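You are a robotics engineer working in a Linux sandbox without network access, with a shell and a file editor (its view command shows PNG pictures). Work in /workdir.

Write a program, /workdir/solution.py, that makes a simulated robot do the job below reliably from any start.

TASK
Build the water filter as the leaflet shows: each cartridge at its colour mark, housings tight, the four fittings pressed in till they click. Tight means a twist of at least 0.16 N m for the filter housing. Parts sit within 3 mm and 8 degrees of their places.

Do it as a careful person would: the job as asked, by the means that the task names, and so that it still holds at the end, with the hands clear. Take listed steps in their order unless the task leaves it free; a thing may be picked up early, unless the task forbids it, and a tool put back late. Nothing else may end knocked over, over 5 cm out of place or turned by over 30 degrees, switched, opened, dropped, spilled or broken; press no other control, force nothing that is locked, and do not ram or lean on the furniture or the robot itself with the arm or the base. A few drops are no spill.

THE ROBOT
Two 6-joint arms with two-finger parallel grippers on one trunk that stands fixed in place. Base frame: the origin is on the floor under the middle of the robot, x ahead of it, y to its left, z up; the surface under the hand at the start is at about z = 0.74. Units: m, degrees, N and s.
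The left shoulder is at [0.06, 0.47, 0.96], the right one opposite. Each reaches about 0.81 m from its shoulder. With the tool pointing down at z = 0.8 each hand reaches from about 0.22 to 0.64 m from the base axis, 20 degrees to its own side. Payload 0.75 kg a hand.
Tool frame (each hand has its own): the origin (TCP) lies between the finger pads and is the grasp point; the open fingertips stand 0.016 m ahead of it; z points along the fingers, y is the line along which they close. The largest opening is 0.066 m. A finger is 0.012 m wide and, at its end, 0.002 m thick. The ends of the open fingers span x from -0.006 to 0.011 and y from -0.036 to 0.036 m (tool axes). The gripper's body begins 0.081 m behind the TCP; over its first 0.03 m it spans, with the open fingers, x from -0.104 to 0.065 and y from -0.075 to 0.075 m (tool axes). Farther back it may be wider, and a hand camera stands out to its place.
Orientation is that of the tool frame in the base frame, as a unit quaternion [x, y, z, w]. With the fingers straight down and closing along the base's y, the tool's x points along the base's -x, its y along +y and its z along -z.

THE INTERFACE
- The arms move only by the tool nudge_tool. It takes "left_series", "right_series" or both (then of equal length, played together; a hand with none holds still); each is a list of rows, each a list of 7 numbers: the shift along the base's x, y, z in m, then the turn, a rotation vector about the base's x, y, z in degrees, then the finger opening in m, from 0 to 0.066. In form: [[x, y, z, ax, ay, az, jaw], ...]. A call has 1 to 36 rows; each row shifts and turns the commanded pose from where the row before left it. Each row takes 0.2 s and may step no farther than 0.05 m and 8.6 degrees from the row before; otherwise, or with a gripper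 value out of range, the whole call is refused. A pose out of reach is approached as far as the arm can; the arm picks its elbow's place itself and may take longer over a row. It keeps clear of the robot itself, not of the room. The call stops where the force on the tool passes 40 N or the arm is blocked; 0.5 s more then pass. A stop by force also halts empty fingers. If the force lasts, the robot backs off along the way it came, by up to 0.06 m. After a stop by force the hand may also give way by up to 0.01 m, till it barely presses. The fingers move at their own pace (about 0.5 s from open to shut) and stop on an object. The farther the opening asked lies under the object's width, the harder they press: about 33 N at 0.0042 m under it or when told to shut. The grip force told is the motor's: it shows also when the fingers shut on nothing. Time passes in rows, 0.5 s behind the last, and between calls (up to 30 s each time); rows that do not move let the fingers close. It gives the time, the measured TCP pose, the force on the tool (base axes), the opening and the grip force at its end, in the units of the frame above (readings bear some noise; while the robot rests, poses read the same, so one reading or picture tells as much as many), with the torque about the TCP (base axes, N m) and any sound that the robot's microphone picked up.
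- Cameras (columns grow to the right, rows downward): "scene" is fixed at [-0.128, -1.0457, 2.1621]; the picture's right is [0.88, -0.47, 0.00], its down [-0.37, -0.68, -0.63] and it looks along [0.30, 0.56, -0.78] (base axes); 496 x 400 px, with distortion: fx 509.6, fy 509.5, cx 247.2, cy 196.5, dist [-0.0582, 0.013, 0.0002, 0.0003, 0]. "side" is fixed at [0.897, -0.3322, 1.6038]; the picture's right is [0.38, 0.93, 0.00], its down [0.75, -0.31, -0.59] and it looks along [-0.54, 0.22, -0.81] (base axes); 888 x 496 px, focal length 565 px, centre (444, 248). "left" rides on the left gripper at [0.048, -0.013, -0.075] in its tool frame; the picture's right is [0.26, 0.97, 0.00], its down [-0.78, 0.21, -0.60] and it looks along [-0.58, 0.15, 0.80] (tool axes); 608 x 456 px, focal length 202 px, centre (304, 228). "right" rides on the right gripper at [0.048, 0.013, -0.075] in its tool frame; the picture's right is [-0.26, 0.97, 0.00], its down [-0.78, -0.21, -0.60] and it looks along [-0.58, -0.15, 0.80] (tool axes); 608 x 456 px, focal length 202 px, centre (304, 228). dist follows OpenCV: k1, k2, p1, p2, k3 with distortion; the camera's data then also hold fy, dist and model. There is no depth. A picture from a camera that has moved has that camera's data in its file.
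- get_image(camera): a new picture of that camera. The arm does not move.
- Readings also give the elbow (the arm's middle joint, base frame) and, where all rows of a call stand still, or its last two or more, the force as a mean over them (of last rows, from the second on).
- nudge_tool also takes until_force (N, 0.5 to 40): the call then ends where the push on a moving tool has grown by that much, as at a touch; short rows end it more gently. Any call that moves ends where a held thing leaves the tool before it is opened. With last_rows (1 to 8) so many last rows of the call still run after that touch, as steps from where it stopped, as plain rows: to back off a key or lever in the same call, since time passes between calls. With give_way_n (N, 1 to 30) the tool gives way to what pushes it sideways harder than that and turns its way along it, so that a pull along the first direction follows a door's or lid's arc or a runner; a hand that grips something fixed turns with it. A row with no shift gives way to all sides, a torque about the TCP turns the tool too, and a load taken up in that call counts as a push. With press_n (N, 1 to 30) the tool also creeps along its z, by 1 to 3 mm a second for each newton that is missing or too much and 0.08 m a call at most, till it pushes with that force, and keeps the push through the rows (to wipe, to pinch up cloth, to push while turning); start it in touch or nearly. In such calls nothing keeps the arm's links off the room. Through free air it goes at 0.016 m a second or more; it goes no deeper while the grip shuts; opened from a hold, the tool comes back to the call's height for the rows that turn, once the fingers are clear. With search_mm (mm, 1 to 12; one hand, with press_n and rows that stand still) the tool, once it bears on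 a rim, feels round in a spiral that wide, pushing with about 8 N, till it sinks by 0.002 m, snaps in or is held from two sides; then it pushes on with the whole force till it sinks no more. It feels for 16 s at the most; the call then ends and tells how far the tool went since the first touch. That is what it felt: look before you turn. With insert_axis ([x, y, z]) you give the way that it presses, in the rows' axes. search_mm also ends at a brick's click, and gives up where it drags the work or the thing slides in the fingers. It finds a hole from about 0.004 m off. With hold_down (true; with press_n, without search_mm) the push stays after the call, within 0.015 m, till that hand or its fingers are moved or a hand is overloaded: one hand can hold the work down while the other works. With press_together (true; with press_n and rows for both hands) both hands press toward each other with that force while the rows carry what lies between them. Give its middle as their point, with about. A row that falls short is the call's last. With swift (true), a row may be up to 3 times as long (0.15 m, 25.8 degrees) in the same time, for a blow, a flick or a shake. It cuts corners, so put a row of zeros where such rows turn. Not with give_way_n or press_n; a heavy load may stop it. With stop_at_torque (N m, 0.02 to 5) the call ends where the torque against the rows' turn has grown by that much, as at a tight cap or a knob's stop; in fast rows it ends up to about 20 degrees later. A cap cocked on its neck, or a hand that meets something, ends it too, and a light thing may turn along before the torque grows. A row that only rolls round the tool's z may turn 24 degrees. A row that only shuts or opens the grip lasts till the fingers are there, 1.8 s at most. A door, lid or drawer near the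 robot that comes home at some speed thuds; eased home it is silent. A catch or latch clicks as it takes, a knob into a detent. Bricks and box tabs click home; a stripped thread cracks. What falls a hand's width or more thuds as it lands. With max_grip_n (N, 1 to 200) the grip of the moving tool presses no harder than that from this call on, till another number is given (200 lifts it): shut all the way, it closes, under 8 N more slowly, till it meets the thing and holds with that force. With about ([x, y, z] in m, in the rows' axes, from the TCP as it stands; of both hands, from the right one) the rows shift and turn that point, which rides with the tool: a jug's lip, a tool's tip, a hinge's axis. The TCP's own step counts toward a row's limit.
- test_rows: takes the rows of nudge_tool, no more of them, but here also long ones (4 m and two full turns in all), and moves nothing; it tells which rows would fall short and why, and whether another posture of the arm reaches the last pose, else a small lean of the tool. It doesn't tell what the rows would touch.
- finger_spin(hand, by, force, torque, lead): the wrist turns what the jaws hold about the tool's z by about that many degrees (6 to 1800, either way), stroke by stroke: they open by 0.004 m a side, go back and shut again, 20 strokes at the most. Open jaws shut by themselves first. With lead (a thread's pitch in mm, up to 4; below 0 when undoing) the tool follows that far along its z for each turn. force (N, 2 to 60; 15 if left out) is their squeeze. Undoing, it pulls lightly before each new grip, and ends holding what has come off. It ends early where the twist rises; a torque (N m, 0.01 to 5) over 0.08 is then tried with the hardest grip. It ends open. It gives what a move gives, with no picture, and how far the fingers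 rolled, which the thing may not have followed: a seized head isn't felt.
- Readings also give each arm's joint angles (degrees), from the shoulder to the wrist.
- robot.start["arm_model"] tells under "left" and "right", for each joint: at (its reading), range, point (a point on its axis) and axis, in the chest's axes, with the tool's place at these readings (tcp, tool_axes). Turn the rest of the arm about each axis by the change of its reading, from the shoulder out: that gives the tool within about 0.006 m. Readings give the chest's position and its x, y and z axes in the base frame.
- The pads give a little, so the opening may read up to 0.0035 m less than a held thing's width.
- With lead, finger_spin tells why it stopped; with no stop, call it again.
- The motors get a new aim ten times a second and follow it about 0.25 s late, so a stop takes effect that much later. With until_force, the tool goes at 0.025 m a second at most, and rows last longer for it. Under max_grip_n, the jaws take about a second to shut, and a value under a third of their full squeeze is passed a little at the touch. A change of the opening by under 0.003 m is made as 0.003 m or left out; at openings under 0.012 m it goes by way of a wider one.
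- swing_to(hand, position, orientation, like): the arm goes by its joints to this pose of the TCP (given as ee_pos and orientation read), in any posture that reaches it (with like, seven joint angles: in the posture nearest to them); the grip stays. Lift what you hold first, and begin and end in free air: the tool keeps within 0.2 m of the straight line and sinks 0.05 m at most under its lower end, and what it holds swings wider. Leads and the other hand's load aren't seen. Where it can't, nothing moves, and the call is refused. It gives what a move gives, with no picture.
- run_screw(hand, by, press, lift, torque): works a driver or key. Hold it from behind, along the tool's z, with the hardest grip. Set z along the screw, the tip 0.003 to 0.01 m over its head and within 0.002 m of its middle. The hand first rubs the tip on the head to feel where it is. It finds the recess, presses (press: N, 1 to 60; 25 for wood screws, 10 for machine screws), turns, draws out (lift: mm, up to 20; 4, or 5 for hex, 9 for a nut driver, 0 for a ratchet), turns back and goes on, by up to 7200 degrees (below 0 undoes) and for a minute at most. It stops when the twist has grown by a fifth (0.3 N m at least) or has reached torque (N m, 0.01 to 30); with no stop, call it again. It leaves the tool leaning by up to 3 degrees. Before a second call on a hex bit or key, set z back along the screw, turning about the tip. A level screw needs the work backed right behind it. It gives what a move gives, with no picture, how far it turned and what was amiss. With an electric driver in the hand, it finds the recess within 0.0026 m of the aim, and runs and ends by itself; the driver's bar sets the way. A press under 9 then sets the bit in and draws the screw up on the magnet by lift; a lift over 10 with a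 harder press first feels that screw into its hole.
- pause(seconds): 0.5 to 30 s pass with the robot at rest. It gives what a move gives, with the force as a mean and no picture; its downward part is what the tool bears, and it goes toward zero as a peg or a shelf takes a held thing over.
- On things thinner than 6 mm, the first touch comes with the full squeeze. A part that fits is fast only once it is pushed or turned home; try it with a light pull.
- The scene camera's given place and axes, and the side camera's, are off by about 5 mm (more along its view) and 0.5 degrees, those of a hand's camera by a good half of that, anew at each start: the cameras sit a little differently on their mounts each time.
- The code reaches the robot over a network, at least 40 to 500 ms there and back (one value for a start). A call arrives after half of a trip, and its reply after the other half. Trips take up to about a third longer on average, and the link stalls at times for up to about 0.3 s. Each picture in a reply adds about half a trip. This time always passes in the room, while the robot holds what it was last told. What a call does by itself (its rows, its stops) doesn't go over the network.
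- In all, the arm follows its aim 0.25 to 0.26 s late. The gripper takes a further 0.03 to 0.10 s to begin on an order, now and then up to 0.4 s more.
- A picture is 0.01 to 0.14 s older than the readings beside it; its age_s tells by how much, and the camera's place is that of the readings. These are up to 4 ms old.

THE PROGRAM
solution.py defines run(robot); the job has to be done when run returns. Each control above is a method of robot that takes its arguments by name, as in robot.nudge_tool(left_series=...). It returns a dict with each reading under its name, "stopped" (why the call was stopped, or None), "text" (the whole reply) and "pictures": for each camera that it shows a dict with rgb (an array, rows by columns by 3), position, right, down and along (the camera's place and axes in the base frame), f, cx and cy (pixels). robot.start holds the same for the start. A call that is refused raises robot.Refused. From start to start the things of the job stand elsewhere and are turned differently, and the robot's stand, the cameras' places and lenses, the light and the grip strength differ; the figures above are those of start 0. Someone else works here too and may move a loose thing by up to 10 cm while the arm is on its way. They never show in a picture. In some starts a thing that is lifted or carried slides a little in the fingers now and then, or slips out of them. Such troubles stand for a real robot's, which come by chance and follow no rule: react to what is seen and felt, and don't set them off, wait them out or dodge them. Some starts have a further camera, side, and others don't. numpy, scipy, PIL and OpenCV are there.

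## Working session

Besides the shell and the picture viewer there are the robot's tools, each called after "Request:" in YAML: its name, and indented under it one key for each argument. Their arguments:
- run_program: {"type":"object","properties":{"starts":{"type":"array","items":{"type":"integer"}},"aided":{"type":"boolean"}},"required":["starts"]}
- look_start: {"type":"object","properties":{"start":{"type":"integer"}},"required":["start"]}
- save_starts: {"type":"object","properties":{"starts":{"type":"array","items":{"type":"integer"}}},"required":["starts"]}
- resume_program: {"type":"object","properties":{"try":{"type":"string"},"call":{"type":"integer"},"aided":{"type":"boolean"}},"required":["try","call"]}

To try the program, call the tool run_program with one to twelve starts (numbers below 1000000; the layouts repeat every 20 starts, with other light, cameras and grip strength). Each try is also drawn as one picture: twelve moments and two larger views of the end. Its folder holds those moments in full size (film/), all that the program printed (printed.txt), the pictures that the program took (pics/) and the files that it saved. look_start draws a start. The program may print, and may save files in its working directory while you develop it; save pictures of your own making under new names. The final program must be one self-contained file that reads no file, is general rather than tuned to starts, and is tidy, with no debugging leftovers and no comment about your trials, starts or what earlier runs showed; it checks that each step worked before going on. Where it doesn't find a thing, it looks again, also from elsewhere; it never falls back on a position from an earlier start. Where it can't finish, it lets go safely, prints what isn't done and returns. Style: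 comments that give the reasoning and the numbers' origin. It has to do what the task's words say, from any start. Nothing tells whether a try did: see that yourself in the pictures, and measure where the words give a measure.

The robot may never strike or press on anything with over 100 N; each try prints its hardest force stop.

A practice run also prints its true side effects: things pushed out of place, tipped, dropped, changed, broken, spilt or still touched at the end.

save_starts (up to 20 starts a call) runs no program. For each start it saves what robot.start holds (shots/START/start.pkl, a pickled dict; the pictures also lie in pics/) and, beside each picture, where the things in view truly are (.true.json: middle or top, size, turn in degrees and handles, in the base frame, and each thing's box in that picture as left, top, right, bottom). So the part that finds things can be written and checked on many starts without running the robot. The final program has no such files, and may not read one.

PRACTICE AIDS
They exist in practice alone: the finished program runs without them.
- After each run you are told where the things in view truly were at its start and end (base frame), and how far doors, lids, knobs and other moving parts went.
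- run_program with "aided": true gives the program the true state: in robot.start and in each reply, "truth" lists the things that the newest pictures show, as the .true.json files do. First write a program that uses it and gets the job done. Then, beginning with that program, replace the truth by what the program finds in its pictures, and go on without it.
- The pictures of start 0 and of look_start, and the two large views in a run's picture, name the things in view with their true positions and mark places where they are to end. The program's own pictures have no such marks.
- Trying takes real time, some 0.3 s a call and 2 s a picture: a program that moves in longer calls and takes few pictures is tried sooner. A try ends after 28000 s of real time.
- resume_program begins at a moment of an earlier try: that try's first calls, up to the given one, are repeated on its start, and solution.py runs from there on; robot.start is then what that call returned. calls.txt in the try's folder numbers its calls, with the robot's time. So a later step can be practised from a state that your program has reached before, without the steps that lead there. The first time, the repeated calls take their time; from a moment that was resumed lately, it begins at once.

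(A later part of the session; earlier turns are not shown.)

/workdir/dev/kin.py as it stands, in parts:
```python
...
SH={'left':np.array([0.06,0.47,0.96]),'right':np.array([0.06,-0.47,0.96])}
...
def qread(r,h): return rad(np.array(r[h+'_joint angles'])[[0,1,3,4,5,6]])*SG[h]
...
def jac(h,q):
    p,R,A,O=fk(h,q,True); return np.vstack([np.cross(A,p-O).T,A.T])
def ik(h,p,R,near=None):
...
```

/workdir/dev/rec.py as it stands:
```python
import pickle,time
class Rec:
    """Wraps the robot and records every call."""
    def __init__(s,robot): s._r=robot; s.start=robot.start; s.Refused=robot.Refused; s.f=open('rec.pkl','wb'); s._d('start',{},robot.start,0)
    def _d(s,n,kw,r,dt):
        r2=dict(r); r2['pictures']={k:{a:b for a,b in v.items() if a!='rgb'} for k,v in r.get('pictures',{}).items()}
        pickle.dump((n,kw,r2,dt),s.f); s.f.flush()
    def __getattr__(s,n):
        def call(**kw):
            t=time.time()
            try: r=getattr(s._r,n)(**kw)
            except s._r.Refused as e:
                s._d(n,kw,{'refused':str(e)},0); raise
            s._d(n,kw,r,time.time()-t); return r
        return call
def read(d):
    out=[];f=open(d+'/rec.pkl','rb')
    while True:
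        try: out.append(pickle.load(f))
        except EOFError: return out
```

View /workdir/pics/a.png

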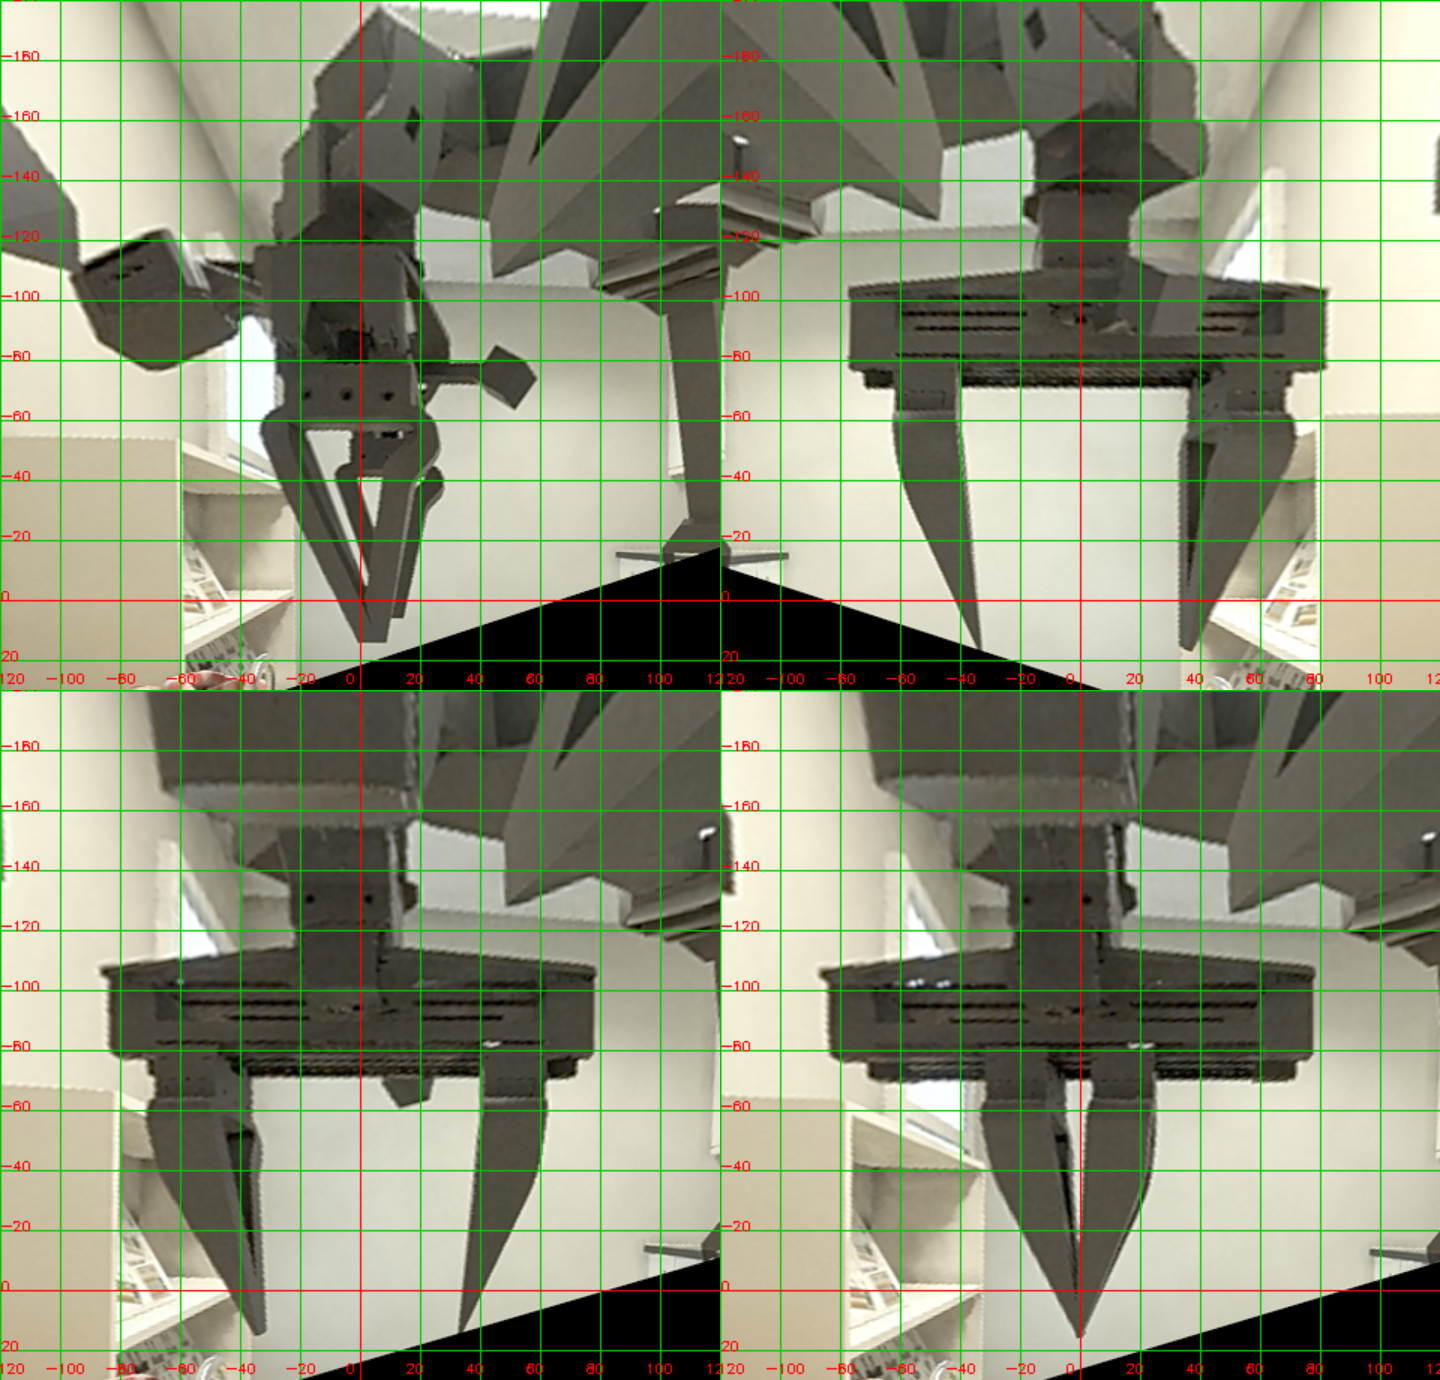

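```bash
cd /workdir
cat > dev/fric.py <<'E'
import sys;sys.path.insert(0,'dev')
import rec,numpy as np
from kin import *
np.set_printoptions(precision=2,suppress=True,linewidth=200)
for d in sys.argv[1:]:
  L=rec.read(d)
  for h in SH:
    r=L[0][2]; p=np.array(r[h+'_ee_pos']);R=Rot.from_quat(r[h+'_orientation']).as_matrix();qc=qread(r,h);X=[]
    for n,kw,r,dt in L[1:]:
        if n=='nudge_tool' and h+'_series' in kw:
            for row in kw[h+'_series']:
                p=p+row[:3];R=Rot.from_rotvec(row[3:6],degrees=True).as_matrix()@R
                qc=ik(h,p,R,qc)
            qn=ik(h,np.array(r[h+'_ee_pos']),Rot.from_quat(r[h+'_orientation']).as_matrix(),qc)
            X.append([np.degrees(qc-qn),-jac(h,qn).T@np.r_[r[h+'_contact_force'],r[h+'_wrist_torque']]])
    X=np.array(X)[-37:-1]
    o=[]
    for j in range(6):
        k=np.polyfit(X[:,0,j],X[:,1,j],1);o.append('j%d k=%.2f c=%.2f rms=%.2f [%.2f %.2f]'%(j,k[0],k[1],np.std(X[:,1,j]-np.polyval(k,X[:,0,j])),*np.percentile(X[:,1,j],[3,97])))
    print(d[-8:],h,*o,sep=' | ')
    if d.endswith('t0') and h=='right': print(np.c_[X[:,0,1],X[:,1,1],X[:,0,2],X[:,1,2],X[:,0,0],X[:,1,0]].T)
E
python3 dev/fric.py runs/005_start0 runs/005_start7 runs/005_start3
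```

```text
5_start0 | left | j0 k=0.83 c=0.50 rms=0.32 [-0.56 0.94] | j1 k=0.33 c=-0.10 rms=0.78 [-2.01 1.02] | j2 k=2.83 c=0.02 rms=0.41 [-2.03 1.89] | j3 k=0.01 c=-0.01 rms=0.08 [-0.11 0.19] | j4 k=-3.10 c=-2.45 rms=0.64 [-1.12 1.20] | j5 k=0.04 c=0.10 rms=0.02 [-0.03 0.04]
5_start0 | right | j0 k=0.48 c=-0.08 rms=0.31 [-0.53 0.63] | j1 k=0.20 c=-0.15 rms=0.71 [-1.86 0.68] | j2 k=2.33 c=0.90 rms=0.49 [-2.14 1.93] | j3 k=-0.18 c=-0.15 rms=0.08 [-0.12 0.15] | j4 k=-2.55 c=0.51 rms=0.58 [-1.18 1.16] | j5 k=0.09 c=-0.08 rms=0.02 [-0.05 0.06]
[[-1.59 -1.67 -1.8  -1.64 -1.68 -1.49 -1.21 -1.   -0.76 -0.55 -0.24 -0.49 -0.02 -0.06 -0.17 -0.12 -0.11 -0.73 -1.31 -1.74 -1.67 -1.6  -1.64 -1.03 -0.54 -0.11 -0.06 -0.13 -0.12 -0.81 -1.3  -1.79
  -1.77 -1.68 -1.61 -1.11]
 [-0.75 -2.17 -1.36 -1.89 -1.42 -0.51 -0.8   0.2   0.66  1.15  0.68 -0.18 -0.74  0.   -0.75 -0.6  -0.26  0.35  0.53  0.06 -0.66  0.24  0.19 -0.51 -1.38 -0.16 -0.43 -0.52 -0.45  0.34  0.1   0.09
   0.03 -0.2  -0.03 -1.33]
 [-0.63 -1.06 -0.92 -1.15 -0.91 -0.32  0.05  0.36  0.22  0.44  0.08 -0.42 -1.2  -1.08 -0.91 -1.06 -0.99  0.06  0.13  0.26  0.37  0.27  0.05 -0.94 -1.24 -1.18 -1.24 -1.11 -1.    0.04  0.28  0.16
   0.36  0.18  0.09 -0.71]
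 [ 0.27 -1.47 -0.76 -1.26 -1.04  0.03  0.36  1.2   1.31  1.46  0.99 -0.38 -2.16 -1.57 -2.14 -1.92 -1.99  0.84  1.84  1.8   1.37  1.93  1.79  0.02 -2.1  -1.81 -1.97 -1.98 -1.77  0.28  1.3   1.82
   1.98  1.54  1.56 -1.11]
 [-0.05 -0.09 -0.06 -0.11 -0.09 -0.03 -0.02 -0.   -0.05 -0.05 -0.04 -0.03 -0.29 -0.28 -0.23 -0.19 -0.13  0.16  0.26  0.28  0.34  0.39  0.43  0.09  0.46  0.41  0.33  0.28  0.38 -0.02 -0.16 -0.22
  -0.15 -0.17 -0.22  0.21]
 [ 0.48  0.27  0.63 -0.05 -0.38 -0.29 -0.48 -0.15  0.64 -0.08 -0.7  -0.01 -0.29 -0.21 -0.32 -0.02 -0.23 -0.06  0.28  0.56 -0.03 -0.07  0.22 -0.53  0.02  0.06 -0.3   0.55  0.14 -0.16 -0.16 -0.29
  -0.05 -0.4  -0.43 -0.3 ]]
5_start7 | left | j0 k=0.80 c=0.50 rms=0.33 [-0.67 0.70] | j1 k=0.31 c=-0.04 rms=0.54 [-1.00 1.27] | j2 k=2.22 c=1.87 rms=0.47 [-1.61 1.53] | j3 k=-0.24 c=0.51 rms=0.08 [-0.16 0.15] | j4 k=-2.46 c=-0.38 rms=0.48 [-0.96 1.01] | j5 k=0.04 c=0.09 rms=0.03 [-0.04 0.05]
5_start7 | right | j0 k=1.12 c=-0.60 rms=0.28 [-0.71 0.60] | j1 k=0.02 c=-0.17 rms=0.66 [-1.18 1.14] | j2 k=2.49 c=-0.52 rms=0.57 [-2.06 1.93] | j3 k=-0.29 c=-0.61 rms=0.08 [-0.18 0.16] | j4 k=-3.21 c=-0.61 rms=0.69 [-1.20 1.24] | j5 k=0.08 c=-0.17 rms=0.02 [-0.05 0.06]
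5_start3 | left | j0 k=0.78 c=0.47 rms=0.29 [-0.46 0.64] | j1 k=0.30 c=-0.32 rms=0.56 [-1.43 0.85] | j2 k=2.90 c=2.38 rms=0.60 [-1.97 1.83] | j3 k=-0.04 c=0.11 rms=0.09 [-0.14 0.18] | j4 k=-1.76 c=-1.40 rms=0.72 [-1.17 1.12] | j5 k=0.08 c=0.20 rms=0.04 [-0.06 0.08]
5_start3 | right | j0 k=0.68 c=-0.43 rms=0.32 [-0.48 0.63] | j1 k=0.35 c=-0.04 rms=0.58 [-1.47 0.96] | j2 k=2.59 c=2.69 rms=0.54 [-1.72 1.87] | j3 k=-0.28 c=-0.48 rms=0.06 [-0.09 0.17] | j4 k=-3.02 c=1.11 rms=0.61 [-1.02 1.14] | j5 k=0.03 c=-0.06 rms=0.02 [-0.04 0.05]
```

```bash
cd /workdir; ls dev runs shots | head -100; wc -l dev/*.py
```

```text
dev:
__pycache__
armfit.py
ba.pkl
ba.py
ba2.pkl
ba2.py
cam.py
edge.py
fing.py
fric.py
geo.py
hull.py
kin.py
mv.py
rec.py
sheet.py
zoom.py

runs:
002_start0
003_start0
005_start0
005_start1031
005_start3
005_start7
006_start0
007_start0

shots:
0
1
10
1020
1021
1022
1023
1024
1025
1026
1027
1028
1029
1030
1031
1032
1033
1034
1035
1036
1037
1038
1039
11
12
13
14
15
16
17
18
19
2
3
4
5
6
7
8
9
   56 dev/armfit.py
   43 dev/ba.py
   47 dev/ba2.py
   19 dev/cam.py
   60 dev/edge.py
   45 dev/fing.py
   21 dev/fric.py
   68 dev/geo.py
   23 dev/hull.py
   29 dev/kin.py
   26 dev/mv.py
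   20 dev/rec.py
   11 dev/sheet.py
   14 dev/zoom.py
  482 total
```

```bash
cd /workdir/dev; cat kin.py mv.py rec.py cam.py edge.py geo.py
```

```text
import numpy as np
from scipy.spatial.transform import Rotation as Rot
rad=np.radians
def rx(a): c,s=np.cos(a),np.sin(a); return np.array([[1,0,0],[0,c,-s],[0,s,c]])
def ry(a): c,s=np.cos(a),np.sin(a); return np.array([[c,0,s],[0,1,0],[-s,0,c]])
def rz(a): c,s=np.cos(a),np.sin(a); return np.array([[c,-s,0],[s,c,0],[0,0,1]])
UP=np.array([0.06,0,0.3]); L2=0.3; L3=0.1998
SH={'left':np.array([0.06,0.47,0.96]),'right':np.array([0.06,-0.47,0.96])}
SG={'left':np.array([-1,1,1,-1,1,-1.]),'right':np.ones(6)}
def qread(r,h): return rad(np.array(r[h+'_joint angles'])[[0,1,3,4,5,6]])*SG[h]
def fk(h,q,full=False):
    R0=rz(q[0]);R1=R0@ry(q[1]);e=SH[h]+R1@UP;R2=R1@ry(q[2]);w=e+R2[:,2]*L2
    R3=R2@rz(q[3]);R4=R3@ry(q[4]);R=R4@rz(q[5]);p=w+R[:,2]*L3
    if full: return p,R,np.array([R0[:,2],R0[:,1],R0[:,1],R2[:,2],R3[:,1],R[:,2]]),np.array([SH[h],SH[h],e,w,w,w])
    return p,R
def jac(h,q):
    p,R,A,O=fk(h,q,True); return np.vstack([np.cross(A,p-O).T,A.T])
def ik(h,p,R,near=None):
    w=p-R[:,2]*L3-SH[h]; a=np.arctan2(w[1],w[0]); r=np.hypot(w[0],w[1]); d=np.linalg.norm(w); L1=np.linalg.norm(UP); b=np.arctan2(UP[0],UP[2])
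    if d>L1+L2: return None
    q1=np.arctan2(r,w[2])-np.arccos((L1*L1+d*d-L2*L2)/(2*L1*d))-b
    q2=np.pi-np.arccos((L1*L1+L2*L2-d*d)/(2*L1*L2))+b
    M=(rz(a)@ry(q1+q2)).T@R
    q4=np.arccos(np.clip(M[2,2],-1,1));q3=np.arctan2(M[1,2],M[0,2]);q5=np.arctan2(M[2,1],-M[2,0])
    q=np.array([a,q1,q2,q3,q4,q5])
    if near is not None:
        q2_=q+np.array([0,0,0,np.pi,-2*q4,np.pi]); w=lambda x:near+(x-near+np.pi)%(2*np.pi)-np.pi
        q=min((w(q),w(q2_)),key=lambda x:np.abs(x-near).sum())
    return q
import numpy as np
from scipy.spatial.transform import Rotation as Rot
np.set_printoptions(precision=4,suppress=True,linewidth=200)
DOWN=np.diag([-1.,1,-1])
def ori(az,tilt,roll=0):
    return Rot.from_euler('z',az,degrees=True).as_matrix()@Rot.from_euler('y',-tilt,degrees=True).as_matrix()@DOWN@Rot.from_euler('z',roll,degrees=True).as_matrix()
class Arm:
    def __init__(s,robot,h):
        s.r=robot;s.h=h;s.last=robot.start
        s.p,s.R=s.meas(); s.jaw=0.066
    def meas(s):
        return np.array(s.last[s.h+'_ee_pos']),Rot.from_quat(s.last[s.h+'_orientation']).as_matrix()
    def go(s,p=None,R=None,jaw=None,step=0.04,ang=8,still=0,n=None,v=True,**kw):
        p=s.p if p is None else np.array(p,float); R=s.R if R is None else R
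        if jaw is not None: s.jaw=jaw
        rv=Rot.from_matrix(R@s.R.T).as_rotvec(degrees=True); d=p-s.p
        if n is None: n=max(1,int(np.ceil(max(np.linalg.norm(d)/step,np.linalg.norm(rv)/ang))))
        rows=[list(d/n)+list(rv/n)+[s.jaw]]*n+[[0]*6+[s.jaw]]*still
        rows=[[float(x) for x in r] for r in rows]
        s.last=s.r.nudge_tool(**{s.h+'_series':rows},**kw); s.p,s.R=p,R
        if v: s.show()
        return s.last
    def show(s):
        mp,mR=s.meas(); l=s.last
        print('%s t=%.1f cmd'%(s.h,l['time']),s.p,'err mm',((mp-s.p)*1000).round(1),'deg',Rot.from_matrix(mR@s.R.T).as_rotvec(degrees=True).round(1),'F',l[s.h+'_contact_force'],'T',l[s.h+'_wrist_torque'],'w',l[s.h+'_grip_width'],l[s.h+'_finger_force'],'q',l[s.h+'_joint angles'],l['stopped'] or '')
    def pic(s): return s.r.get_image(camera=s.h)['pictures'][s.h]
import pickle,time
class Rec:
    """Wraps the robot and records every call."""
    def __init__(s,robot): s._r=robot; s.start=robot.start; s.Refused=robot.Refused; s.f=open('rec.pkl','wb'); s._d('start',{},robot.start,0)
    def _d(s,n,kw,r,dt):
        r2=dict(r); r2['pictures']={k:{a:b for a,b in v.items() if a!='rgb'} for k,v in r.get('pictures',{}).items()}
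        pickle.dump((n,kw,r2,dt),s.f); s.f.flush()
    def __getattr__(s,n):
        def call(**kw):
            t=time.time()
            try: r=getattr(s._r,n)(**kw)
            except s._r.Refused as e:
                s._d(n,kw,{'refused':str(e)},0); raise
            s._d(n,kw,r,time.time()-t); return r
        return call
def read(d):
    out=[];f=open(d+'/rec.pkl','rb')
    while True:
        try: out.append(pickle.load(f))
        except EOFError: return out
import numpy as np, json, cv2, pickle
def load(path):
    c=json.load(open(path+'.json'))
    for k in ('position','right','down','along'): c[k]=np.array(c[k],float)
    c['rgb']=cv2.imread(path+'.png')[:,:,::-1].copy()
    return c
def KD(c):
    K=np.array([[c['f'],0,c['cx']],[0,c.get('fy',c['f']),c['cy']],[0,0,1.]])
    return K,np.array(c.get('dist',np.zeros(5)),float)
def Rm(c): 
    R=np.array([c['right'],c['down'],c['along']]); u,s,v=np.linalg.svd(R); return u@v
def proj(c,P):
    K,D=KD(c); P=(np.atleast_2d(P)-c['position'])@Rm(c).T
    return cv2.projectPoints(P,np.zeros(3),np.zeros(3),K,D)[0][:,0]
def ray(c,uv):
    K,D=KD(c); n=cv2.undistortPoints(np.array(uv,float).reshape(-1,1,2),K,D)[:,0]
    d=np.c_[n,np.ones(len(n))]@Rm(c); return d/np.linalg.norm(d,axis=1)[:,None]
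def onz(c,uv,z):
    d=ray(c,uv); return c['position']+d*((z-c['position'][2])/d[:,2])[:,None]
import numpy as np, cv2
from scipy.spatial.transform import Rotation as Rot
from scipy.ndimage import gaussian_filter1d, maximum_filter1d
def unit(v): return v/np.maximum(np.linalg.norm(v,axis=-1,keepdims=True),1e-12)
def expm(v): return cv2.Rodrigues(np.asarray(v,float))[0]
def logm(R): return Rot.from_matrix(R).as_rotvec()
class View:
    def __init__(s,pic):
        s.rgb=pic['rgb']; s.C=np.array(pic['position'],float)
        u,_,v=np.linalg.svd(np.array([pic['right'],pic['down'],pic['along']]).T); s.R=u@v
        s.f=np.array([pic['f'],pic.get('fy',pic['f'])]); s.c=np.array([pic['cx'],pic['cy']])+PIX
        s.k=np.array(pic.get('dist',np.zeros(5)),float); s.h,s.w=s.rgb.shape[:2]
        s.img=s.rgb.astype(np.float32)/255
    def project(s,P):
        Q=(P-s.C)@s.R; z=Q[...,2]; n=Q[...,:2]/np.maximum(z,1e-3)[...,None]
        if s.k.any():
            r=np.minimum((n*n).sum(-1,keepdims=True),2); n=n*(1+r*(s.k[0]+r*s.k[1]))
        return n*s.f+s.c
    def inside(s,uv,m=2): return (uv[...,0]>m)&(uv[...,0]<s.w-1-m)&(uv[...,1]>m)&(uv[...,1]<s.h-1-m)
    def move(s,d): s.C=s.C+d[:3]; s.R=expm(d[3:])@s.R
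PIX=-0.5
def lines(v,P,T,O):
    """image points, outward normals, and d(normal displacement)/dP"""
    uv=v.project(P); e=1e-4
    D=np.stack([(v.project(P+e*a)-uv)/e for a in np.eye(3)],-1)
    t=unit(np.einsum('nij,nj->ni',D,T)); n=np.c_[-t[:,1],t[:,0]]
    G=np.einsum('ni,nij->nj',n,D); sg=np.where((G*O).sum(1)<0,-1,1)[:,None]
    return uv,n*sg,G*sg
def profiles(img,uv,n,L,step=0.5):
    s=np.arange(-L,L+step/2,step); t=np.c_[-n[:,1],n[:,0]]; out=0
    for o in (-1,0,1):
        xy=(uv[:,None]+s[None,:,None]*n[:,None]+o*t[:,None]).astype(np.float32)
        out=out+cv2.remap(img,xy[...,0],xy[...,1],cv2.INTER_LINEAR,borderMode=cv2.BORDER_REPLICATE)
    return s,out/3
def peaks(s,g,thr,K=4):
    """the K strongest sub-pixel maxima of each row: places and strengths 0..1"""
    m=(g[:,1:-1]>g[:,:-2])&(g[:,1:-1]>=g[:,2:]); val=np.where(m,g[:,1:-1],0)
    i=np.argsort(-val,axis=1)[:,:K]; r=np.arange(len(g))[:,None]
    a,b,c=g[r,i],g[r,i+1],g[r,i+2]
    pos=s[i+1]+(s[1]-s[0])*np.clip(0.5*(a-c)/np.minimum(a-2*b+c,-1e-9),-1,1)
    w=np.clip(val[r,i]/thr[:,None]-0.3,0,1)*(val[r,i]/np.maximum(val.max(1,keepdims=True),1e-9))**0.5
    return pos,w
def solve(pos,w,J,x0,S,sig,rng=None,n=0):
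    """x with pos ~ J x, prior N(x0,S)"""
    Si=np.linalg.inv(S); starts=[x0*0]
    if n:
        X=x0+rng.standard_normal((n,len(x0)))@np.linalg.cholesky(S).T
        sub=slice(None,None,max(1,len(J)//150))
        sc=(w[sub][None]*np.exp(-0.5*(((X@J[sub].T)[:,:,None]-pos[sub][None])/sig[0])**2)).max(2).sum(1)
        starts+=list(X[np.argsort(-sc)[:6]])
    best=None
    for x in starts:
        for sg in sig:
            for it in range(2):
                r=pos-(J@x)[:,None]; p=w*np.exp(-0.5*(r/sg)**2); W=p/(p.sum(1,keepdims=True)+0.15)
                a=W.sum(1)/sg**2; H=(J*a[:,None]).T@J
                x=np.linalg.solve(H+Si,J.T@((W*pos).sum(1)/sg**2)+Si@x0)
        sc=p.max(1).sum()-0.5*(x-x0)@Si@(x-x0)
        if best is None or sc>best[0]: best=(sc,x,H,W)
    return best
import sys;sys.path.insert(0,'/workdir/dev')
from edge import *
import json,cam
Z=np.array([0,0,1.])
G0=dict(bx0=-0.042,bx1=0.248,by0=-0.415,by1=0.42,mx0=0.107,mx1=0.227,my0=-0.16,my1=0.17,mr=0.02,mz=0.781,
 nx=0.18,ny=0.038,pitch=0.088,nr=0.0205,nz=0.798,nro=0.0235,gr=0.006,gz=0.802,
 s1x=0.121,s1y=0.082,s2x=0.121,s2y=-0.006,sz=0.796,sr=0.009,sh=0.004,s3x=0.194,s3y=-0.125,s3z=0.796,s3r=0.011,s3h=0.0055,
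 wx=0.133,wy=-0.125,wz=0.799,wr=0.004,dr=0.013,dz=0.786,sero=0.028,seri=0.024)
def circle(c,r,n):
    a=(np.arange(n)+.5)/n*2*np.pi; o=np.c_[np.cos(a),np.sin(a),0*a]; return np.array(c)+r*o,np.cross(Z,o),o
def rrect(x0,x1,y0,y1,r,z,ns,nc):
    P,O=[],[]
    cs=[(x1-r,y1-r),(x0+r,y1-r),(x0+r,y0+r),(x1-r,y0+r)]
    for k in range(4):
        a=(k+(np.arange(nc)+.5)/max(nc,1))*np.pi/2; o=np.c_[np.cos(a),np.sin(a),0*a]; P.append(np.array([*cs[k],z])+r*o);O.append(o)
        a=(k+1)*np.pi/2;o=np.array([np.cos(a),np.sin(a),0]); n=ns[k%2]; f=((np.arange(n)+.5)/n)[:,None]
        P.append(np.array([*cs[k],z])*(1-f)+np.array([*cs[(k+1)%4],z])*f+r*o);O.append(np.tile(o,(n,1)))
    P=np.vstack(P);O=np.vstack(O);return P,np.cross(Z,O),O
def model(g):
    E=[]
    def add(name,e,w,thr,side=0): n=len(e[0]);E.append((*e,np.tile(w,(n,1)),np.full(n,thr),np.full(n,side),np.array([name]*n)))
    lum=np.ones(3)/3
    add('board',rrect(g['bx0'],g['bx1'],g['by0'],g['by1'],0,0.751,(24,70),0),[1,-0.5,-0.3],0.04)
    add('top',rrect(g['mx0'],g['mx1'],g['my0'],g['my1'],g['mr'],g['mz'],(16,50),6),[-.3,0,-.7],0.05)
    for k in (-1,0,1):
        add('neck',circle([g['nx'],g['ny']+k*g['pitch'],g['nz']],g['nr'],20),lum,0.03)
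        add('spig',circle([g['nx'],g['ny']+k*g['pitch'],g['gz']],g['gr'],8),-lum,0.03)
        add('neckb',circle([g['nx'],g['ny']+k*g['pitch'],g['mz']],g['nro'],16),lum,0.03,1)
        add('seal',circle([0,k*0.088,0.769],g['sero'],24),[0,1,0],0.02,-1)
    for x,y,z,r,h in (('s1x','s1y','sz','sr','sh'),('s2x','s2y','sz','sr','sh'),('s3x','s3y','s3z','s3r','s3h')):
        add('hole',circle([g[x],g[y],g[z]],g[h],10),lum,0.03)
        add('sock',circle([g[x],g[y],g[z]],g[r],14),lum,0.03,-1)
        add('sockb',circle([g[x],g[y],g['mz']],g[r],14),lum,0.03,1)
    add('spin',circle([g['wx'],g['wy'],g['wz']],g['wr'],10),[-.5,0,1],0.03,-1)
    add('spin',circle([g['wx'],g['wy'],g['dz']],g['wr'],10),[-.5,0,1],0.03,1)
    return [np.concatenate(x) for x in zip(*E)]
def measure(v,M,off,L,mask=None):
    P,T,O,w,thr,side,name=M; P=P+off
    face=(unit(v.C-P)*O).sum(1)
    ok=((P-v.C)@v.R[:,2]>0.02)&v.inside(v.project(P),3)&((side==0)|(side*face>0.05))
    I=np.nonzero(ok)[0]
    uv,n,G=lines(v,P[I],T[I],O[I]); s,pr=profiles(v.img,uv,n,L)
    g=gaussian_filter1d(np.einsum('nsc,nc->ns',pr,w[I]),1.5,axis=1,order=1)*2
    if mask is not None: g=g*(profiles(mask,uv,n,L)[1]<0.01)
    pos,wt=peaks(s,g,thr[I]); J=-np.c_[G,np.cross(P[I]-v.C,G)]
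    return I,pos,wt,J,G
def fingermask(v):
    d=(cv2.GaussianBlur(v.img,(0,0),1).max(2)<0.27).astype(np.uint8)&((v.img[...,1]-v.img[...,0])<0.04)
    d=cv2.morphologyEx(d.astype(np.uint8),cv2.MORPH_OPEN,np.ones((5,5)))
    n,lab=cv2.connectedComponents(d); keep=np.unique(lab[-40:]); m=np.isin(lab,keep[keep>0])
    return cv2.dilate(m.astype(np.uint8),np.ones((7,7))).astype(np.float32)
def fit(v,M,off,sp,sa,mask,stages,rng):
    C0,R0=v.C.copy(),v.R.copy(); S=np.diag([sp**2]*3+[np.radians(sa)**2]*3)
    for L,sig,n in stages:
        I,pos,wt,J,G=measure(v,M,off,L,mask)
        if len(I)<10: return 0
        sc,x,H,W=solve(pos,wt,J,np.r_[C0-v.C,logm(R0@v.R.T)],S,sig,rng,n); v.move(x)
    v.H=H
    return sc
def draw(v,M,off,s=2,box=None):
    im=cv2.resize(v.rgb[:,:,::-1],None,fx=s,fy=s,interpolation=cv2.INTER_CUBIC); P=M[0]+off
    face=(unit(v.C-P)*M[2]).sum(1); ok=((M[5]==0)|(M[5]*face>0.05))&((P-v.C)@v.R[:,2]>0.02)
    for u in v.project(P[ok]): 
        if abs(u).max()<2000: cv2.circle(im,(int((u[0]+.5)*s),int((u[1]+.5)*s)),1,(0,0,255),-1)
    return im
def offset(s):
    T={tuple(o['centre']) for c in ('scene','side','left','right') for o in json.load(open(f'/workdir/shots/{s}/pics/000_{c}.true.json'))['things'] if o['name']=='housing seal'}
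    return np.mean(list(T),0)*[1,1,0]
```

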